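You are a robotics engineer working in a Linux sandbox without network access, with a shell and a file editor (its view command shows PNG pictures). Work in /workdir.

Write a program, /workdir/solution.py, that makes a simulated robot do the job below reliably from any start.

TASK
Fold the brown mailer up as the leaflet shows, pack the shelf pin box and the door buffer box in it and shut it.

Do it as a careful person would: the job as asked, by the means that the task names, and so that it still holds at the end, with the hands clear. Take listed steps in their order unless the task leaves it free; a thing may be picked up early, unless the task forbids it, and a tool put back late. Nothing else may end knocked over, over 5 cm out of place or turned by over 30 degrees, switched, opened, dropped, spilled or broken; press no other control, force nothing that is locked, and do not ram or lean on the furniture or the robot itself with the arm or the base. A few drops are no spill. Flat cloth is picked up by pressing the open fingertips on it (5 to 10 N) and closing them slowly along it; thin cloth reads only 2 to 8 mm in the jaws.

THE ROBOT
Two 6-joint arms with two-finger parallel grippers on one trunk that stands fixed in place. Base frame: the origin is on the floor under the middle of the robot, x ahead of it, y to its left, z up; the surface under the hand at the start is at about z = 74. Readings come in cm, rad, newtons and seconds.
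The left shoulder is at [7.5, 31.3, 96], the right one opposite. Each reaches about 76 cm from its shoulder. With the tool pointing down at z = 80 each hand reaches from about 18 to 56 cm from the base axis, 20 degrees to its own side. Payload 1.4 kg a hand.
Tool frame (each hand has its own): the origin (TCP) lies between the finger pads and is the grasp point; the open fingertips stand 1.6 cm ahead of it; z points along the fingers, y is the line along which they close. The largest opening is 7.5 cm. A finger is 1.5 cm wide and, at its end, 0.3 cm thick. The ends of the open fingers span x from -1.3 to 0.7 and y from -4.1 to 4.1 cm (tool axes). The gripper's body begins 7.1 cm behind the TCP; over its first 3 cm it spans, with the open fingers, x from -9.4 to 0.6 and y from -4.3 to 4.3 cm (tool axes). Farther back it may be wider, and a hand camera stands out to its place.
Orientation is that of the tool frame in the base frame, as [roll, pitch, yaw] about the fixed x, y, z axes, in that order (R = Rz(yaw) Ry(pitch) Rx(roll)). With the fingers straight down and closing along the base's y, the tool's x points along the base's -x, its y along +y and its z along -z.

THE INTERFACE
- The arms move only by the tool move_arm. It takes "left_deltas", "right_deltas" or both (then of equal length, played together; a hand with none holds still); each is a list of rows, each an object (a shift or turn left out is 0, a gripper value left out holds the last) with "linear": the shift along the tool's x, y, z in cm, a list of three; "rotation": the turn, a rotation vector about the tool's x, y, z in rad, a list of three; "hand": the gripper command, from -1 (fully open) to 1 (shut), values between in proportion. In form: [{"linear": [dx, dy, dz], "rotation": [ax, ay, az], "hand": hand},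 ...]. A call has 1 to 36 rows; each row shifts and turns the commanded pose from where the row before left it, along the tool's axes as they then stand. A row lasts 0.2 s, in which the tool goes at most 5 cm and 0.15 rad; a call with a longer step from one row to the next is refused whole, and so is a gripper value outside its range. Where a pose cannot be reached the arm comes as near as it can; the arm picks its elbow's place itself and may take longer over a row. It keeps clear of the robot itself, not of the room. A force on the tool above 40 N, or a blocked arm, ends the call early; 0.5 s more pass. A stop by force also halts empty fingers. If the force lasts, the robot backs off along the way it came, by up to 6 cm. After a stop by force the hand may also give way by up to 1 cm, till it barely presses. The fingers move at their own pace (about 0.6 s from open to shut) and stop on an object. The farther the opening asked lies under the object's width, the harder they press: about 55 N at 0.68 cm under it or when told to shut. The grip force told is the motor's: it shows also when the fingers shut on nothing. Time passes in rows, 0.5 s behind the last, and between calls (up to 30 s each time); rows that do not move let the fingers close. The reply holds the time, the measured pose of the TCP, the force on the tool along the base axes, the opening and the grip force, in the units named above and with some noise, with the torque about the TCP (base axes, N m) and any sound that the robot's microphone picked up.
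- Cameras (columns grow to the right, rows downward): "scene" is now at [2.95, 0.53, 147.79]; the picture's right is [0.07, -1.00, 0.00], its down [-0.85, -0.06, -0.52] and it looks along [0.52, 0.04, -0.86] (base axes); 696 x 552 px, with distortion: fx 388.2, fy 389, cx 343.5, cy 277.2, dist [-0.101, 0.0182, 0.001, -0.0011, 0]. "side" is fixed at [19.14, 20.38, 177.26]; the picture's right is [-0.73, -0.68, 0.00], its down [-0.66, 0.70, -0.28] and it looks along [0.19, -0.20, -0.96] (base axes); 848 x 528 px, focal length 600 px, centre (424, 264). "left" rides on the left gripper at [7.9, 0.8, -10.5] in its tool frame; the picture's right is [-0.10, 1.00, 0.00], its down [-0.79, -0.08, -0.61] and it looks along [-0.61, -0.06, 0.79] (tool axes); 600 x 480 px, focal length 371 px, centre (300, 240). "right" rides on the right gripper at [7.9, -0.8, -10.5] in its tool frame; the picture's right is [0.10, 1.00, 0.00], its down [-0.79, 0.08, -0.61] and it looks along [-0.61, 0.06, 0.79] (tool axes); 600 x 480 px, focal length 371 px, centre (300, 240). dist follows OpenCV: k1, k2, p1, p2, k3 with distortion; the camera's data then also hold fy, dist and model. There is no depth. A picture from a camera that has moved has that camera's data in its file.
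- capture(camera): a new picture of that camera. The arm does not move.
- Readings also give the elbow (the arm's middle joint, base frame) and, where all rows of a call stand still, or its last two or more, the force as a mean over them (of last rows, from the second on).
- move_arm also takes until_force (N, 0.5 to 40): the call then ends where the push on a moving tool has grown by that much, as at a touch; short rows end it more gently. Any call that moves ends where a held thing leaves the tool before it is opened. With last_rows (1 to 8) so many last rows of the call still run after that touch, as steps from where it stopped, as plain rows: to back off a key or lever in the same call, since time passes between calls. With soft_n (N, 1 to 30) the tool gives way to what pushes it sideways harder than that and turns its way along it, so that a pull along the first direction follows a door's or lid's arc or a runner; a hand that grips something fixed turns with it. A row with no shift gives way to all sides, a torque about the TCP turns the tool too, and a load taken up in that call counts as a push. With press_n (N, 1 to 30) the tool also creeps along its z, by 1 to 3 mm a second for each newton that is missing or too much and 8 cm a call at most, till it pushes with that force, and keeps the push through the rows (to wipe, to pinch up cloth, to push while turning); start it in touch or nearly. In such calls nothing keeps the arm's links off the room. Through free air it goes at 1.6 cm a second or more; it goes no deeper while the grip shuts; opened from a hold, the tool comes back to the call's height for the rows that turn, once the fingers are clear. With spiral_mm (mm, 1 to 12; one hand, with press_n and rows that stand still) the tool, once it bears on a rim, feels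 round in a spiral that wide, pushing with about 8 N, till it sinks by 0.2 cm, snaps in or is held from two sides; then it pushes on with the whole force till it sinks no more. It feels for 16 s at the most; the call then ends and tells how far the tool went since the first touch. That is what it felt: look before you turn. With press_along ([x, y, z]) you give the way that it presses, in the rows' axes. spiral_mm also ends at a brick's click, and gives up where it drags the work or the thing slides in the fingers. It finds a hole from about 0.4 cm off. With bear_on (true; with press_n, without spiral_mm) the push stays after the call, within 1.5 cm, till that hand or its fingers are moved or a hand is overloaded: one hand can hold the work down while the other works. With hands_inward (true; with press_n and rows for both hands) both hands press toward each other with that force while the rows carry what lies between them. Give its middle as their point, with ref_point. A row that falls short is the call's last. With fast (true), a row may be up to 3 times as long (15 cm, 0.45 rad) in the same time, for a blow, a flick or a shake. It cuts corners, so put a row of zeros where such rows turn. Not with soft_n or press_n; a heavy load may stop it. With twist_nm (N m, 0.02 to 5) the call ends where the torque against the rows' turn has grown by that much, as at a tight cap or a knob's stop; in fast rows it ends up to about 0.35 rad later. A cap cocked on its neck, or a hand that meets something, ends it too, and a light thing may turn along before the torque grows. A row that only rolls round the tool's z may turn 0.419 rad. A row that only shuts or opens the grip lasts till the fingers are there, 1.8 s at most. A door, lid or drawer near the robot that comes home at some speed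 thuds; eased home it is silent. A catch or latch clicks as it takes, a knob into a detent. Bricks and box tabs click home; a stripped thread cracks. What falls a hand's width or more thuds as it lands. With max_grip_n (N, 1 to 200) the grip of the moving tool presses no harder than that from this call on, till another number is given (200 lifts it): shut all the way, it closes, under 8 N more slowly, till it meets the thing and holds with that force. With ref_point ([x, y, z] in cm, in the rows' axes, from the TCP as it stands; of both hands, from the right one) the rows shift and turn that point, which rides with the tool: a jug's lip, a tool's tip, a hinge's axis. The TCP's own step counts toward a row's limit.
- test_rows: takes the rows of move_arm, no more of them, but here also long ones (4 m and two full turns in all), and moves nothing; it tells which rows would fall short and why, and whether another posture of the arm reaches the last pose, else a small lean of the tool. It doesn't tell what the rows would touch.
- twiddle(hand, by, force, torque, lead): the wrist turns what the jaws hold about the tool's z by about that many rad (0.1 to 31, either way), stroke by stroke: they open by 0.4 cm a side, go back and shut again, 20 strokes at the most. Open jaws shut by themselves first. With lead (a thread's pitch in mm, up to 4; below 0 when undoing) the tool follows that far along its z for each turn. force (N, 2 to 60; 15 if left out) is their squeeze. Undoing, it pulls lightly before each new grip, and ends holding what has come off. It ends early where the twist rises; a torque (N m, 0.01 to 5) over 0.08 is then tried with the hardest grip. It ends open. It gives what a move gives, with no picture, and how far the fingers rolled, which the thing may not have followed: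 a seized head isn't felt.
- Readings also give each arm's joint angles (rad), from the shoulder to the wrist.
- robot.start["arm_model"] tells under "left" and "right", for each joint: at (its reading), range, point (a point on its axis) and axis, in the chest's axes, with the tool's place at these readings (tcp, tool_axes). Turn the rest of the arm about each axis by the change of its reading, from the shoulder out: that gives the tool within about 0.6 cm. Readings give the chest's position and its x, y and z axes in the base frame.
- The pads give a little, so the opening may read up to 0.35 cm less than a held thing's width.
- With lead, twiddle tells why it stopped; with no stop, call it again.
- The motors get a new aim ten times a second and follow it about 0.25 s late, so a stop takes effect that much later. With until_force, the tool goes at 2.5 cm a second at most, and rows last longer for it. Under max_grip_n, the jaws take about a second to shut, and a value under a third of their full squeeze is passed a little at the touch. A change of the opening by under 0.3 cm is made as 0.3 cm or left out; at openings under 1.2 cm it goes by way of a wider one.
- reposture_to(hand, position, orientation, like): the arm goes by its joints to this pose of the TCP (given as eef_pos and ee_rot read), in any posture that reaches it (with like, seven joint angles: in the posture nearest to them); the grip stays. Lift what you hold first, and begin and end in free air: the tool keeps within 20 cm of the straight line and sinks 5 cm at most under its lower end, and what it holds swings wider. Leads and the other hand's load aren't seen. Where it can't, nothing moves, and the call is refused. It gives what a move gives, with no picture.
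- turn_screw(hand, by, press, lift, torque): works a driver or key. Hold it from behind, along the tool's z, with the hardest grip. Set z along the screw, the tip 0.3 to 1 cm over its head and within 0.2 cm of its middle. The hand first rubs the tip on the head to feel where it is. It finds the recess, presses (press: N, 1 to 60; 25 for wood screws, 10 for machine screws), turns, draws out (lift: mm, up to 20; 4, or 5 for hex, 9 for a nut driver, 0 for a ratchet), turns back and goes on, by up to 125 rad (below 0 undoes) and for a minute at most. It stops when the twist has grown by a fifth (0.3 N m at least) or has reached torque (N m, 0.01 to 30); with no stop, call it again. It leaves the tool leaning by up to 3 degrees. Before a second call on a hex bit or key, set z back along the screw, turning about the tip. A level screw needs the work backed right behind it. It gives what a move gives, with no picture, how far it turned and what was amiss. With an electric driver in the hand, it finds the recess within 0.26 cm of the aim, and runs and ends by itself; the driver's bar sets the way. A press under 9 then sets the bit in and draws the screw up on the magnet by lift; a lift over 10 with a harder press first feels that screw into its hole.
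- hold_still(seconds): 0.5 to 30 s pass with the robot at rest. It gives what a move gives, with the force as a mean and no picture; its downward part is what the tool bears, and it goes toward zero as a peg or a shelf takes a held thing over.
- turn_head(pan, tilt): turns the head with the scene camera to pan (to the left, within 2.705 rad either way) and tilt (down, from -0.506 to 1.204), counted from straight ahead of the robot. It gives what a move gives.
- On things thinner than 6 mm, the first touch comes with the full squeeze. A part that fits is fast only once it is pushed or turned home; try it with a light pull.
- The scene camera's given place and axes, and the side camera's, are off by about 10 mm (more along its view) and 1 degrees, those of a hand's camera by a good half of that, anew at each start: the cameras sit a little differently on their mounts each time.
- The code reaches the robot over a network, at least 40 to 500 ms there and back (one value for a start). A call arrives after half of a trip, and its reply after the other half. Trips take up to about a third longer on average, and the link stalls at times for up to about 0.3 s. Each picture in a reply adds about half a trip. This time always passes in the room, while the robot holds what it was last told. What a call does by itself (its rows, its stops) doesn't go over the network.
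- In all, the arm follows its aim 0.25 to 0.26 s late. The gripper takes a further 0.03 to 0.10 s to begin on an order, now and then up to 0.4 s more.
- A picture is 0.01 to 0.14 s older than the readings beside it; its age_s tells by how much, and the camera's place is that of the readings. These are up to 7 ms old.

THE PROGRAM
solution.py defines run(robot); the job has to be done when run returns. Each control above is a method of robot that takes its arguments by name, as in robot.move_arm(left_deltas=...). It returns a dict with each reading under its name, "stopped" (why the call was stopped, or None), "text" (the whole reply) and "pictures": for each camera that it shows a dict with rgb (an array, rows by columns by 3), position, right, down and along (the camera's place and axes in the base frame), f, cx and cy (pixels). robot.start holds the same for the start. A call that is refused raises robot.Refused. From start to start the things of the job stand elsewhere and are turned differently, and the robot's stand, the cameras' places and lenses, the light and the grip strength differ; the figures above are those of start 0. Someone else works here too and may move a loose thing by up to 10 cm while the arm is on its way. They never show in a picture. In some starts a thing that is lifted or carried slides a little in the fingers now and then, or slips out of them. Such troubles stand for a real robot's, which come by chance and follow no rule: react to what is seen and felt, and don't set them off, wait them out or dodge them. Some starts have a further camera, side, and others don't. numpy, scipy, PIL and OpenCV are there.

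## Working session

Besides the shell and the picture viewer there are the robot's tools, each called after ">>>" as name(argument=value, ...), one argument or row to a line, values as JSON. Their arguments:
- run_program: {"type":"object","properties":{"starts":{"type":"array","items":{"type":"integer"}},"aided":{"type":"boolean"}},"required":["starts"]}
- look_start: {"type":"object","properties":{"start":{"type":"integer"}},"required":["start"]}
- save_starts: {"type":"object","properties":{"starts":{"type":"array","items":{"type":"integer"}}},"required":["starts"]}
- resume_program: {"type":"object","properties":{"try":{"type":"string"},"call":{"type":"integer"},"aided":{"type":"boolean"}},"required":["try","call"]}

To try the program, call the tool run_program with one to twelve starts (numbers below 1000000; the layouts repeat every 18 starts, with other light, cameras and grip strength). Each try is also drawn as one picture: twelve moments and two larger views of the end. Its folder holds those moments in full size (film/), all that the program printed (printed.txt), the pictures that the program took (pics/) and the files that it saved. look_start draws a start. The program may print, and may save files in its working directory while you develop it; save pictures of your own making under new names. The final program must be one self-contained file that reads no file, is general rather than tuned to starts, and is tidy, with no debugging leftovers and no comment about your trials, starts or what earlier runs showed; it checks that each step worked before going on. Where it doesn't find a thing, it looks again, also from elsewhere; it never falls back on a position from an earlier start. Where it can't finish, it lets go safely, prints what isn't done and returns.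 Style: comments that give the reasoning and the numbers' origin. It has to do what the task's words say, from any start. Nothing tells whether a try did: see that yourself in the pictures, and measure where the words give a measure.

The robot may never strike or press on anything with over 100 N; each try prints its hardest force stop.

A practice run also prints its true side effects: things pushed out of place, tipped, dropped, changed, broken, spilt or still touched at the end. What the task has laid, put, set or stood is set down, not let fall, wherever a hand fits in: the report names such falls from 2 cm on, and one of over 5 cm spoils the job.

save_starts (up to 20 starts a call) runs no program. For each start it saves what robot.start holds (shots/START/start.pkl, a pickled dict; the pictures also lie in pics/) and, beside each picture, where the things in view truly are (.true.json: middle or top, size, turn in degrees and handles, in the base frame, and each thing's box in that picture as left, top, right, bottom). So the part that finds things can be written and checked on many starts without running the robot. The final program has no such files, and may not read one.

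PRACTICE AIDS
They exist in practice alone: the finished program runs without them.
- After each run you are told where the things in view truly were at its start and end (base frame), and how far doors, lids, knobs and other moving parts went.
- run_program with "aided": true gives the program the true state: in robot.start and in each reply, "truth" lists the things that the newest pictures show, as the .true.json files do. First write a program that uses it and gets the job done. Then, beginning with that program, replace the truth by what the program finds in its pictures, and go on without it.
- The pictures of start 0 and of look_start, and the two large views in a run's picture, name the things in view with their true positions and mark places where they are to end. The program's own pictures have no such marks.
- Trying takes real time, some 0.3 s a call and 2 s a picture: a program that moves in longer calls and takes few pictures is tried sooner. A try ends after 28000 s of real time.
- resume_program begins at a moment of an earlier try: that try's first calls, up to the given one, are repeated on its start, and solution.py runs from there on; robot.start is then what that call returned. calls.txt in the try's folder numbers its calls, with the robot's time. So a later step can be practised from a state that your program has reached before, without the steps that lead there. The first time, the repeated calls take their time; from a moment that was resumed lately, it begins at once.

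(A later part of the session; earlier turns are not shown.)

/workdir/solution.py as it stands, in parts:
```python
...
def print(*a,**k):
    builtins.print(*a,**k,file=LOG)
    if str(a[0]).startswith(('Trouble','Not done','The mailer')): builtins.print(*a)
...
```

>>> run_program(
  starts=[768876,5010,5008,5011,5015,5019],
  aided=true,
)

```text
start 768876: the program ran to its end; ended at 123 s after 52 calls; force stops 0; side effects: none; picture: runs/097_start768876/film.png
truly, at the start (base frame, cm): brown mailer middle [43.3, -4.9, 74.1], turned 108.0 degrees; shelf pin box middle [27.4, 28.9, 74.9], turned 1.0 degrees; brown mailer inside top [42.9, -5.0, 74.3], turned 108.0 degrees; door buffer box middle [62.9, -28.6, 74.9], turned -90.0 degrees; brown mailer right back ear middle [29.9, 4.9, 74.1], turned to 0.0 degrees (shut 90.0, open 0.0); brown mailer right lid wing middle [20.9, 0.5, 74.1], turned to 0.0 degrees (shut 90.0, open 0.0); brown mailer right inner wall middle [36.8, 15.0, 74.1], turned to 0.0 degrees (shut 90.0, open 0.0); brown mailer right wall top middle [37.9, 11.7, 74.1], turned to 0.0 degrees (shut 90.0, open 0.0); brown mailer right outer wall middle [39.0, 8.4, 74.1], turned to 0.0 degrees (shut 90.0, open 0.0); brown mailer back wall middle [34.0, -7.9, 74.1], turned to -0.0 degrees (shut 90.0, open 0.0); brown mailer lid middle [24.8, -10.9, 74.1], turned to 0.0 degrees (shut 90.0, open 0.0); brown mailer right front ear middle [48.3, 10.9, 74.1], turned to -0.0 degrees (shut 90.0, open 0.0); brown mailer tuck flap middle [16.0, -13.8, 74.1], turned to -0.0 degrees (shut 90.0, open 0.0); brown mailer left lid wing middle [28.4, -22.4, 74.1], turned to 0.0 degrees (shut 90.0, open 0.0); brown mailer left back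 ear middle [38.3, -20.7, 74.1], turned to 0.0 degrees (shut 90.0, open 0.0); brown mailer front wall middle [52.6, -1.8, 74.1], turned to 0.0 degrees (shut 90.0, open 0.0)
truly, at the end (base frame, cm): brown mailer middle [43.3, -4.9, 74.1], turned 108.0 degrees; shelf pin box middle [37.8, 40.0, 74.9], turned 22.0 degrees; brown mailer inside top [42.9, -5.0, 74.3], turned 108.0 degrees; door buffer box middle [35.9, -41.2, 74.9], turned -88.0 degrees; brown mailer left lid wing middle [28.4, -22.4, 74.1], turned to 0.0 degrees (shut 90.0, open 0.0); brown mailer left back ear middle [38.3, -20.7, 74.1], turned to 0.0 degrees (shut 90.0, open 0.0); brown mailer tuck flap middle [16.0, -13.8, 74.1], turned to -0.0 degrees (shut 90.0, open 0.0); brown mailer right inner wall middle [36.8, 15.0, 74.1], turned to 0.0 degrees (shut 90.0, open 0.0); brown mailer left inner wall middle [49.8, -24.8, 74.1], turned to 0.0 degrees (shut 90.0, open 0.0); brown mailer lid middle [24.8, -10.9, 74.1], turned to 0.0 degrees (shut 90.0, open 0.0)
truly, parts that move: brown mailer right back ear turns from 90 (shut) to 0 (open) degrees: 0 at the start, 0 to 0 on the way, 0 at the end; brown mailer right lid wing turns from 90 (shut) to 0 (open) degrees: 0 at the start, 0 to 0 on the way, 0 at the end; brown mailer right inner wall turns from 90 (shut) to 0 (open) degrees: 0 at the start, 0 to 0 on the way, 0 at the end; brown mailer right wall top turns from 90 (shut) to 0 (open) degrees: 0 at the start, 0 to 0 on the way, 0 at the end; brown mailer right outer wall turns from 90 (shut) to 0 (open) degrees: 0 at the start, 0 to 0 on the way, 0 at the end; brown mailer back wall turns from 90 (shut) to 0 (open) degrees: -0 at the start, -0 to -0 on the way, -0 at the end; brown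 mailer lid turns from 90 (shut) to 0 (open) degrees: 0 at the start, 0 to 0 on the way, 0 at the end; brown mailer right front ear turns from 90 (shut) to 0 (open) degrees: -0 at the start, -0 to -0 on the way, -0 at the end

start 5010: the program ran to its end; ended at 113 s after 52 calls; force stops 0; side effects: none; picture: runs/097_start5010/film.png
truly, at the start (base frame, cm): brown mailer middle [43.3, -4.9, 74.1], turned 108.0 degrees; shelf pin box middle [27.3, 29.0, 74.9], turned 1.0 degrees; brown mailer inside top [42.9, -5.0, 74.3], turned 108.0 degrees; door buffer box middle [62.9, -28.5, 74.9], turned -90.0 degrees; brown mailer right inner wall middle [36.8, 15.0, 74.1], turned to 0.0 degrees (shut 90.0, open 0.0); brown mailer right wall top middle [37.9, 11.8, 74.1], turned to 0.0 degrees (shut 90.0, open 0.0); brown mailer right back ear middle [29.9, 4.9, 74.1], turned to 0.0 degrees (shut 90.0, open 0.0); brown mailer right outer wall middle [39.0, 8.4, 74.1], turned to 0.0 degrees (shut 90.0, open 0.0); brown mailer right lid wing middle [20.9, 0.5, 74.1], turned to 0.0 degrees (shut 90.0, open 0.0); brown mailer right front ear middle [48.3, 11.0, 74.1], turned to -0.0 degrees (shut 90.0, open 0.0); brown mailer back wall middle [34.0, -7.9, 74.1], turned to -0.0 degrees (shut 90.0, open 0.0); brown mailer lid middle [24.8, -10.9, 74.1], turned to 0.0 degrees (shut 90.0, open 0.0); brown mailer front wall middle [52.6, -1.8, 74.1], turned to 0.0 degrees (shut 90.0, open 0.0); brown mailer left lid wing middle [28.4, -22.4, 74.1], turned to 0.0 degrees (shut 90.0, open 0.0); brown mailer tuck flap middle [16.0, -13.8, 74.1], turned to -0.0 degrees (shut 90.0, open 0.0); brown mailer left back ear middle [38.3, -20.7, 74.1], turned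 to 0.0 degrees (shut 90.0, open 0.0)
truly, at the end (base frame, cm): brown mailer middle [43.3, -4.9, 74.1], turned 108.0 degrees; shelf pin box middle [38.5, 40.1, 74.9], turned 20.0 degrees; brown mailer inside top [42.9, -5.0, 74.3], turned 108.0 degrees; door buffer box middle [35.9, -41.5, 74.9], turned -87.0 degrees; brown mailer left lid wing middle [28.4, -22.4, 74.1], turned to 0.0 degrees (shut 90.0, open 0.0); brown mailer left back ear middle [38.3, -20.7, 74.1], turned to 0.0 degrees (shut 90.0, open 0.0); brown mailer right inner wall middle [36.8, 15.0, 74.1], turned to 0.0 degrees (shut 90.0, open 0.0); brown mailer tuck flap middle [16.0, -13.8, 74.1], turned to -0.0 degrees (shut 90.0, open 0.0); brown mailer left inner wall middle [49.8, -24.7, 74.1], turned to 0.0 degrees (shut 90.0, open 0.0); brown mailer lid middle [24.8, -10.9, 74.1], turned to 0.0 degrees (shut 90.0, open 0.0)
truly, parts that move: brown mailer right inner wall turns from 90 (shut) to 0 (open) degrees: 0 at the start, 0 to 0 on the way, 0 at the end; brown mailer right wall top turns from 90 (shut) to 0 (open) degrees: 0 at the start, 0 to 0 on the way, 0 at the end; brown mailer right back ear turns from 90 (shut) to 0 (open) degrees: 0 at the start, 0 to 0 on the way, 0 at the end; brown mailer right outer wall turns from 90 (shut) to 0 (open) degrees: 0 at the start, 0 to 0 on the way, 0 at the end; brown mailer right lid wing turns from 90 (shut) to 0 (open) degrees: 0 at the start, 0 to 0 on the way, 0 at the end; brown mailer right front ear turns from 90 (shut) to 0 (open) degrees: -0 at the start, -0 to -0 on the way, -0 at the end; brown mailer back wall turns from 90 (shut) to 0 (open) degrees: -0 at the start, -0 to -0 on the way, -0 at the end; brown mailer lid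 turns from 90 (shut) to 0 (open) degrees: 0 at the start, 0 to 0 on the way, 0 at the end

start 5008: the program ran to its end; ended at 99 s after 51 calls; force stops 0; side effects: none; picture: runs/097_start5008/film.png
truly, at the start (base frame, cm): brown mailer middle [30.3, -1.3, 74.1], turned -91.0 degrees; shelf pin box middle [39.8, 30.0, 74.9], turned -76.0 degrees; brown mailer inside top [30.7, -1.3, 74.3], turned -91.0 degrees; door buffer box middle [21.1, -36.4, 74.9], turned 23.0 degrees; brown mailer left outer wall middle [30.6, 12.7, 74.1], turned to 0.0 degrees (shut 90.0, open 0.0); brown mailer right wall top middle [29.8, -18.8, 74.1], turned to 0.0 degrees (shut 90.0, open 0.0); brown mailer right inner wall middle [29.7, -22.2, 74.1], turned to 0.0 degrees (shut 90.0, open 0.0); brown mailer left wall top middle [30.7, 16.2, 74.1], turned to 0.0 degrees (shut 90.0, open 0.0); brown mailer right outer wall middle [29.9, -15.3, 74.1], turned to 0.0 degrees (shut 90.0, open 0.0); brown mailer right back ear middle [39.6, -15.0, 74.1], turned to 0.0 degrees (shut 90.0, open 0.0); brown mailer left back ear middle [40.3, 12.0, 74.1], turned to 0.0 degrees (shut 90.0, open 0.0); brown mailer left inner wall middle [30.8, 19.6, 74.1], turned to 0.0 degrees (shut 90.0, open 0.0); brown mailer left front ear middle [20.9, 12.4, 74.1], turned to -0.0 degrees (shut 90.0, open 0.0); brown mailer back wall middle [40.1, -1.5, 74.1], turned to -0.0 degrees (shut 90.0, open 0.0); brown mailer right front ear middle [20.3, -14.5, 74.1], turned to -0.0 degrees (shut 90.0, open 0.0); brown mailer right lid wing middle [49.6, -13.8, 74.1], turned to 0.0 degrees (shut 90.0, open 0.0)
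truly, at the end (base frame, cm): brown mailer middle [30.3, -1.3, 74.1], turned -91.0 degrees; shelf pin box middle [37.6, 40.2, 74.9], turned -73.0 degrees; brown mailer inside top [30.7, -1.3, 74.3], turned -91.0 degrees; door buffer box middle [35.8, -40.8, 74.9], turned -4.0 degrees; brown mailer right inner wall middle [29.7, -22.2, 74.1], turned to 0.0 degrees (shut 90.0, open 0.0); brown mailer left inner wall middle [30.8, 19.6, 74.1], turned to 0.0 degrees (shut 90.0, open 0.0); brown mailer right wall top middle [29.8, -18.8, 74.1], turned to 0.0 degrees (shut 90.0, open 0.0); brown mailer left wall top middle [30.7, 16.2, 74.1], turned to 0.0 degrees (shut 90.0, open 0.0); brown mailer right outer wall middle [29.9, -15.3, 74.1], turned to 0.0 degrees (shut 90.0, open 0.0); brown mailer right front ear middle [20.3, -14.5, 74.1], turned to -0.0 degrees (shut 90.0, open 0.0); brown mailer left front ear middle [20.9, 12.4, 74.1], turned to -0.0 degrees (shut 90.0, open 0.0); brown mailer left outer wall middle [30.6, 12.7, 74.1], turned to 0.0 degrees (shut 90.0, open 0.0); brown mailer right back ear middle [39.6, -15.0, 74.1], turned to 0.0 degrees (shut 90.0, open 0.0)
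truly, parts that move: brown mailer left outer wall turns from 90 (shut) to 0 (open) degrees: 0 at the start, 0 to 0 on the way, 0 at the end; brown mailer right wall top turns from 90 (shut) to 0 (open) degrees: 0 at the start, 0 to 0 on the way, 0 at the end; brown mailer right inner wall turns from 90 (shut) to 0 (open) degrees: 0 at the start, 0 to 0 on the way, 0 at the end; brown mailer left wall top turns from 90 (shut) to 0 (open) degrees: 0 at the start, 0 to 0 on the way, 0 at the end; brown mailer right outer wall turns from 90 (shut) to 0 (open) degrees: 0 at the start, 0 to 0 on the way, 0 at the end; brown mailer right back ear turns from 90 (shut) to 0 (open) degrees: 0 at the start, 0 to 0 on the way, 0 at the end; brown mailer left back ear turns from 90 (shut) to 0 (open) degrees: 0 at the start, 0 to 0 on the way, 0 at the end; brown mailer left inner wall turns from 90 (shut) to 0 (open) degrees: 0 at the start, 0 to 0 on the way, 0 at the end

start 5011: the program ran to its end; ended at 118 s after 51 calls; force stops 0; side effects: none; picture: runs/097_start5011/film.png
truly, at the start (base frame, cm): brown mailer middle [27.5, -1.4, 74.1], turned -115.0 degrees; shelf pin box middle [29.2, 27.7, 74.9], turned -56.0 degrees; brown mailer inside top [27.9, -1.6, 74.3], turned -115.0 degrees; door buffer box middle [51.0, -36.2, 74.9], turned -132.0 degrees; brown mailer left outer wall middle [33.4, 11.3, 74.1], turned to 0.0 degrees (shut 90.0, open 0.0); brown mailer left wall top middle [34.8, 14.4, 74.1], turned to 0.0 degrees (shut 90.0, open 0.0); brown mailer right lid wing middle [40.2, -20.6, 74.1], turned to 0.0 degrees (shut 90.0, open 0.0); brown mailer right back ear middle [30.6, -17.7, 74.1], turned to 0.0 degrees (shut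 90.0, open 0.0); brown mailer left front ear middle [24.4, 14.9, 74.1], turned to -0.0 degrees (shut 90.0, open 0.0); brown mailer left inner wall middle [36.3, 17.5, 74.1], turned to 0.0 degrees (shut 90.0, open 0.0); brown mailer back wall middle [36.4, -5.6, 74.1], turned to -0.0 degrees (shut 90.0, open 0.0); brown mailer left back ear middle [41.9, 6.7, 74.1], turned to 0.0 degrees (shut 90.0, open 0.0); brown mailer lid middle [45.1, -9.6, 74.1], turned to -0.0 degrees (shut 90.0, open 0.0); brown mailer right outer wall middle [21.6, -14.1, 74.1], turned to 0.0 degrees (shut 90.0, open 0.0); brown mailer front wall middle [18.6, 2.7, 74.1], turned to 0.0 degrees (shut 90.0, open 0.0); brown mailer right wall top middle [20.2, -17.3, 74.1], turned to 0.0 degrees (shut 90.0, open 0.0)
truly, at the end (base frame, cm): brown mailer middle [27.5, -1.4, 74.1], turned -115.0 degrees; shelf pin box middle [36.8, 41.5, 74.9], turned -32.0 degrees; brown mailer inside top [27.9, -1.6, 74.3], turned -115.0 degrees; door buffer box middle [37.4, -39.8, 74.9], turned -133.0 degrees; brown mailer right inner wall middle [18.7, -20.4, 74.1], turned to 0.0 degrees (shut 90.0, open 0.0); brown mailer right wall top middle [20.2, -17.3, 74.1], turned to 0.0 degrees (shut 90.0, open 0.0); brown mailer right back ear middle [30.6, -17.7, 74.1], turned to 0.0 degrees (shut 90.0, open 0.0); brown mailer right lid wing middle [40.2, -20.6, 74.1], turned to 0.0 degrees (shut 90.0, open 0.0); brown mailer left front ear middle [24.4, 14.9, 74.1], turned to -0.0 degrees (shut 90.0, open 0.0); brown mailer right outer wall middle [21.6, -14.1, 74.1], turned to 0.0 degrees (shut 90.0, open 0.0); brown mailer left inner wall middle [36.3, 17.5, 74.1], turned to 0.0 degrees (shut 90.0, open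 0.0); brown mailer left wall top middle [34.8, 14.4, 74.1], turned to 0.0 degrees (shut 90.0, open 0.0)
truly, parts that move: brown mailer left outer wall turns from 90 (shut) to 0 (open) degrees: 0 at the start, 0 to 0 on the way, 0 at the end; brown mailer left wall top turns from 90 (shut) to 0 (open) degrees: 0 at the start, 0 to 0 on the way, 0 at the end; brown mailer right lid wing turns from 90 (shut) to 0 (open) degrees: 0 at the start, 0 to 0 on the way, 0 at the end; brown mailer right back ear turns from 90 (shut) to 0 (open) degrees: 0 at the start, 0 to 0 on the way, 0 at the end; brown mailer left front ear turns from 90 (shut) to 0 (open) degrees: -0 at the start, -0 to -0 on the way, -0 at the end; brown mailer left inner wall turns from 90 (shut) to 0 (open) degrees: 0 at the start, 0 to 0 on the way, 0 at the end; brown mailer back wall turns from 90 (shut) to 0 (open) degrees: -0 at the start, -0 to -0 on the way, -0 at the end; brown mailer left back ear turns from 90 (shut) to 0 (open) degrees: 0 at the start, 0 to 0 on the way, 0 at the end

start 5015: the program ran to its end; ended at 104 s after 52 calls; force stops 0; side effects: none; picture: runs/097_start5015/film.png
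truly, at the start (base frame, cm): brown mailer middle [33.2, -1.3, 74.1], turned -87.0 degrees; shelf pin box middle [29.4, 31.2, 74.9], turned 13.0 degrees; brown mailer inside top [33.6, -1.2, 74.3], turned -87.0 degrees; door buffer box middle [28.2, -37.7, 74.9], turned 40.0 degrees; brown mailer right wall top middle [34.3, -18.7, 74.1], turned to 0.0 degrees (shut 90.0, open 0.0); brown mailer right inner wall middle [34.5, -22.1, 74.1], turned to 0.0 degrees (shut 90.0, open 0.0); brown mailer right outer wall middle [34.1, -15.2, 74.1], turned to 0.0 degrees (shut 90.0, open 0.0); brown mailer left outer wall middle [32.4, 12.7, 74.1], turned to 0.0 degrees (shut 90.0, open 0.0); brown mailer left wall top middle [32.2, 16.2, 74.1], turned to 0.0 degrees (shut 90.0, open 0.0); brown mailer right back ear middle [43.7, -14.1, 74.1], turned to 0.0 degrees (shut 90.0, open 0.0); brown mailer left front ear middle [22.8, 11.6, 74.1], turned to -0.0 degrees (shut 90.0, open 0.0); brown mailer left inner wall middle [32.0, 19.6, 74.1], turned to 0.0 degrees (shut 90.0, open 0.0); brown mailer right front ear middle [24.4, -15.3, 74.1], turned to -0.0 degrees (shut 90.0, open 0.0); brown mailer left back ear middle [42.1, 12.8, 74.1], turned to 0.0 degrees (shut 90.0, open 0.0); brown mailer front wall middle [23.5, -1.8, 74.1], turned to 0.0 degrees (shut 90.0, open 0.0); brown mailer back wall middle [43.0, -0.7, 74.1], turned to -0.0 degrees (shut 90.0, open 0.0)
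truly, at the end (base frame, cm): brown mailer middle [33.2, -1.3, 74.1], turned -87.0 degrees; shelf pin box middle [36.6, 41.0, 74.9], turned 21.0 degrees; brown mailer inside top [33.6, -1.2, 74.3], turned -87.0 degrees; door buffer box middle [37.8, -40.1, 74.9], turned 28.0 degrees; brown mailer right inner wall middle [34.5, -22.1, 74.1], turned to 0.0 degrees (shut 90.0, open 0.0); brown mailer left inner wall middle [32.0, 19.6, 74.1], turned to 0.0 degrees (shut 90.0, open 0.0); brown mailer right wall top middle [34.3, -18.7, 74.1], turned to 0.0 degrees (shut 90.0, open 0.0); brown mailer right front ear middle [24.4, -15.3, 74.1], turned to -0.0 degrees (shut 90.0, open 0.0); brown mailer left wall top middle [32.2, 16.2, 74.1], turned to 0.0 degrees (shut 90.0, open 0.0); brown mailer right outer wall middle [34.1, -15.2, 74.1], turned to 0.0 degrees (shut 90.0, open 0.0); brown mailer left front ear middle [22.8, 11.6, 74.1], turned to -0.0 degrees (shut 90.0, open 0.0); brown mailer left outer wall middle [32.4, 12.7, 74.1], turned to 0.0 degrees (shut 90.0, open 0.0)
truly, parts that move: brown mailer right wall top turns from 90 (shut) to 0 (open) degrees: 0 at the start, 0 to 0 on the way, 0 at the end; brown mailer right inner wall turns from 90 (shut) to 0 (open) degrees: 0 at the start, 0 to 0 on the way, 0 at the end; brown mailer right outer wall turns from 90 (shut) to 0 (open) degrees: 0 at the start, 0 to 0 on the way, 0 at the end; brown mailer left outer wall turns from 90 (shut) to 0 (open) degrees: 0 at the start, 0 to 0 on the way, 0 at the end; brown mailer left wall top turns from 90 (shut) to 0 (open) degrees: 0 at the start, 0 to 0 on the way, 0 at the end; brown mailer right back ear turns from 90 (shut) to 0 (open) degrees: 0 at the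 start, 0 to 0 on the way, 0 at the end; brown mailer left front ear turns from 90 (shut) to 0 (open) degrees: -0 at the start, -0 to -0 on the way, -0 at the end; brown mailer left inner wall turns from 90 (shut) to 0 (open) degrees: 0 at the start, 0 to 0 on the way, 0 at the end

start 5019: the program ran to its end; ended at 98 s after 51 calls; force stops 0; side effects: none; picture: runs/097_start5019/film.png
truly, at the start (base frame, cm): brown mailer middle [25.6, -3.6, 74.1], turned -101.0 degrees; shelf pin box middle [40.7, 26.9, 74.9], turned 158.0 degrees; brown mailer inside top [26.0, -3.7, 74.3], turned -101.0 degrees; door buffer box middle [54.3, -32.7, 74.9], turned 11.0 degrees; brown mailer left wall top middle [28.9, 13.6, 74.1], turned to 0.0 degrees (shut 90.0, open 0.0); brown mailer left outer wall middle [28.3, 10.2, 74.1], turned to 0.0 degrees (shut 90.0, open 0.0); brown mailer left inner wall middle [29.6, 17.0, 74.1], turned to 0.0 degrees (shut 90.0, open 0.0); brown mailer left back ear middle [37.7, 7.8, 74.1], turned to 0.0 degrees (shut 90.0, open 0.0); brown mailer left front ear middle [18.7, 11.5, 74.1], turned to -0.0 degrees (shut 90.0, open 0.0); brown mailer right back ear middle [32.5, -18.7, 74.1], turned to 0.0 degrees (shut 90.0, open 0.0); brown mailer right outer wall middle [22.9, -17.3, 74.1], turned to 0.0 degrees (shut 90.0, open 0.0); brown mailer back wall middle [35.2, -5.5, 74.1], turned to -0.0 degrees (shut 90.0, open 0.0); brown mailer right wall top middle [22.2, -20.7, 74.1], turned to 0.0 degrees (shut 90.0, open 0.0); brown mailer left lid wing middle [47.1, 4.5, 74.1], turned to 0.0 degrees (shut 90.0, open 0.0); brown mailer right lid wing middle [42.5, -19.2, 74.1], turned to 0.0 degrees (shut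 90.0, open 0.0); brown mailer right inner wall middle [21.6, -24.1, 74.1], turned to 0.0 degrees (shut 90.0, open 0.0)
truly, at the end (base frame, cm): brown mailer middle [25.6, -3.6, 74.1], turned -101.0 degrees; shelf pin box middle [35.3, 41.3, 74.9], turned 162.0 degrees; brown mailer inside top [26.0, -3.7, 74.3], turned -101.0 degrees; door buffer box middle [37.0, -40.1, 74.9], turned 12.0 degrees; brown mailer right inner wall middle [21.6, -24.1, 74.1], turned to 0.0 degrees (shut 90.0, open 0.0); brown mailer right wall top middle [22.2, -20.7, 74.1], turned to 0.0 degrees (shut 90.0, open 0.0); brown mailer right outer wall middle [22.9, -17.3, 74.1], turned to 0.0 degrees (shut 90.0, open 0.0); brown mailer right back ear middle [32.5, -18.7, 74.1], turned to 0.0 degrees (shut 90.0, open 0.0); brown mailer left inner wall middle [29.6, 17.0, 74.1], turned to 0.0 degrees (shut 90.0, open 0.0); brown mailer right lid wing middle [42.5, -19.2, 74.1], turned to 0.0 degrees (shut 90.0, open 0.0); brown mailer left wall top middle [28.9, 13.6, 74.1], turned to 0.0 degrees (shut 90.0, open 0.0); brown mailer left front ear middle [18.7, 11.5, 74.1], turned to -0.0 degrees (shut 90.0, open 0.0)
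truly, parts that move: brown mailer left wall top turns from 90 (shut) to 0 (open) degrees: 0 at the start, 0 to 0 on the way, 0 at the end; brown mailer left outer wall turns from 90 (shut) to 0 (open) degrees: 0 at the start, 0 to 0 on the way, 0 at the end; brown mailer left inner wall turns from 90 (shut) to 0 (open) degrees: 0 at the start, 0 to 0 on the way, 0 at the end; brown mailer left back ear turns from 90 (shut) to 0 (open) degrees: 0 at the start, 0 to 0 on the way, 0 at the end; brown mailer left front ear turns from 90 (shut) to 0 (open) degrees: -0 at the start, -0 to -0 on the way, -0 at the end; brown mailer right back ear turns from 90 (shut) to 0 (open) degrees: 0 at the start, 0 to 0 on the way, 0 at the end; brown mailer right outer wall turns from 90 (shut) to 0 (open) degrees: 0 at the start, 0 to 0 on the way, 0 at the end; brown mailer back wall turns from 90 (shut) to 0 (open) degrees: -0 at the start, -0 to -0 on the way, -0 at the end
```

```bash
cd /workdir && for f in runs/097_*/log.txt; do echo $f; grep -E "TEXT|Trouble" $f | cut -c1-160; grep -B1 "slide<drag_item" $f | grep -v "^--" | awk '{printf "%s %s %s; ", $3,$5,$6} NR%3==0{print $9,$10,$11,$12,$13,$14}'; done
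```

```text
runs/097_start5008/log.txt
l e-0.2,0.1,-0.1 F-3,3,12; l e0.3,-0.5,0.1 F4,1,10; l e0.2,-0.5,0.2 F-2,2,10; s[37.6, 40.2, 74.9]-73 d[21.1, -36.4, 74.9]23
r e0.1,0.0,0.2 F-2,3,10; r e0.4,0.5,-0.1 F-2,-4,7; r e0.6,0.6,-0.1 F-2,-1,8; s[37.6, 40.2, 74.9]-73 d[36.0, -40.9, 74.9]-4
runs/097_start5010/log.txt
l e-0.0,0.1,-0.0 F1,3,6; l e0.4,-0.6,-0.2 F-0,5,8; l e0.2,-0.6,-0.2 F0,1,9; s[38.7, 40.3, 74.9]20 d[62.9, -28.5, 74.9]-90
r e0.1,-0.2,0.3 F1,2,15; r e0.6,1.1,-0.2 F-2,-5,5; r e0.2,1.0,-0.2 F-2,-0,8; s[38.5, 40.1, 74.9]20 d[35.6, -41.6, 74.9]-87
runs/097_start5011/log.txt
l e-0.2,0.2,-0.0 F-1,4,8; l e-0.5,-0.0,-0.0 F6,-2,7; l e-0.5,0.2,-0.0 F-1,1,9; s[36.8, 41.5, 74.9]-32 d[51.0, -36.2, 74.9]-132
r e0.1,-0.0,0.3 F1,4,13; r e-0.0,-1.3,-0.1 F-2,6,7; r e0.3,-1.1,-0.1 F1,-1,8; s[36.8, 41.5, 74.9]-32 d[37.1, -39.8, 74.9]-133
runs/097_start5015/log.txt
l e-0.1,0.1,-0.0 F-0,-0,8; l e-0.3,0.3,-0.0 F-1,0,7; l e-0.3,0.4,-0.0 F0,0,8; s[36.6, 41.1, 74.9]21 d[28.2, -37.7, 74.9]40
r e0.1,0.2,-0.0 F-2,-1,11; r e0.1,0.3,0.0 F-0,-5,8; r e0.2,0.4,-0.1 F-1,-0,10; s[36.6, 41.0, 74.9]21 d[37.8, -40.2, 74.9]28
runs/097_start5019/log.txt
l e-0.1,0.1,0.1 F-1,-1,20; l e0.7,-1.4,0.2 F4,6,17; l e0.2,-1.4,0.2 F-5,-0,20; s[34.7, 41.5, 74.9]162 d[54.3, -32.7, 74.9]11
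r e-0.1,0.1,0.3 F0,-2,23; r e-0.1,-2.7,-0.1 F-1,7,15; r e0.2,-2.9,-0.0 F-1,-3,11; s[35.3, 41.3, 74.9]162 d[35.2, -39.9, 74.9]12
runs/097_start768876/log.txt
l e-0.4,-0.4,-0.1 F-3,-2,5; l e0.4,-0.7,-0.3 F-1,6,8; l e0.4,-0.8,-0.3 F0,-3,9; s[37.9, 40.2, 74.9]22 d[62.9, -28.6, 74.9]-90
r e-0.1,-0.1,0.3 F2,5,12; r e0.6,1.1,-0.3 F-2,-5,6; r e0.4,1.0,-0.2 F-3,-1,6; s[37.8, 40.0, 74.9]22 d[35.6, -41.3, 74.9]-88
```

```bash
cd /workdir && cp -r src old/src98 && cat src/*.py > solution.py && python3 -m py_compile solution.py && md5sum solution.py && awk 'length>120' solution.py | wc -l && sed -n '/^def drag_item/,/^def make_room/p' solution.py && python3 - <<'X'
import random
random.seed(5)
out={}
while len(out)<18:
    n=random.randrange(40000,1000000)
    out.setdefault(n%18,n)
print([out[k] for k in (6,4,11,10,12,3)], [out[k] for k in (0,1,5,13,15,17)])
X
```

```text
0bfea8995b35ca8e104f5591eb620038  solution.py
0
def drag_item(job, hand, name, seen, stations, force):
    """One fingertip on its top takes an item through the stations (x, y)."""
    rig, foot = job.rig, job.rig.arms[hand].points[0]

    def stance(tip):
        """Leaning by some 25 degrees the hand is soft enough to keep a light push. For the sake of the
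        reach the fingers point back near the shoulder, sideways in the middle, and outward far out.
        Near the deck the camera has to turn aside, as far as the wrist's roll allows."""
        out = (tip - foot) * [1, 1, 0]
        lean = np.interp(np.linalg.norm(out), [22, 30, 43, 73], [-15, 0, 0, 60])
        near = np.interp(tip[0], [26, 32], [1, 0])
        sideways = SIGN[hand] * np.interp(np.linalg.norm(out), [20, 28, 45, 57], [0, 28, 28, 0])
        fingers = (sin(lean) * unit(out) + sin(sideways) * np.cross(UP, unit(out)) - cos(lean) * UP
                   - 0.2 * near * ALONG_X)
        aside = near * np.interp(abs(tip[1]), [38, 48], [90, 60])
        return axes(fingers, turn(UP, aside * SIGN[hand]) @ -ALONG_X)

    def on_top(sighting):
        length = turn(UP, wrap(sighting.yaw, 180))[:, 0]
        tip = sighting.top + length * np.clip(24 - sighting.top[0], 0, 2)
        return Pose(tip, stance(tip))

    pose = hover(job, hand, name, seen, on_top)
    rig.move(hand, pose.shifted(1.2 * UP))
    rig.move(hand, pose, pose.but(push=-force * UP), step=0.4)
    height = rig.pose(hand).tip[2]
    if height < pose.tip[2] - 0.8:
        raise Trouble(f"the fingertip missed the {name}")
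    corners = [vec(*point, height) for point in [pose.tip[:2]] + stations]
    way = np.vstack([np.linspace(a, b, int(np.linalg.norm(b - a) / 1.5) + 2)[1:] for a, b in zip(corners, corners[1:])])
    way = np.vstack([corners[0], way])
    slide(job, {hand: way}, {hand: [stance(tip) for tip in way]}, force - 1)


def put_aside(job, name, least):
    """Sees to it that an item lies at least that far to its side, where an upright hand can take it."""
    hand = job.hand_for[name]
    side = -SIGN[hand]
    # The joints' friction takes up a part of a light push, so each further pull bears down harder.
    for force in (10, 12, 14, 16):
        seen = sight_item(job, name)
        x, y, _ = seen.top
        if side * y > least and x > 31.5 and np.linalg.norm((seen.top - job.rig.arms[hand].points[0])[:2]) < 44:
            return seen
        # Outward first, which leads away from the mailer.
        outward = max(x, 26), side * max(side * y, min(side * y + 6, 42))
        drag_item(job, hand, name, seen, [outward, (37, side * 41)], force)
    raise Trouble(f"the {name} doesn't follow the fingertip")


def make_room(job):
[949596, 333058, 763985, 873820, 528240, 53751] [921168, 853651, 595787, 720499, 693159, 307853]
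```

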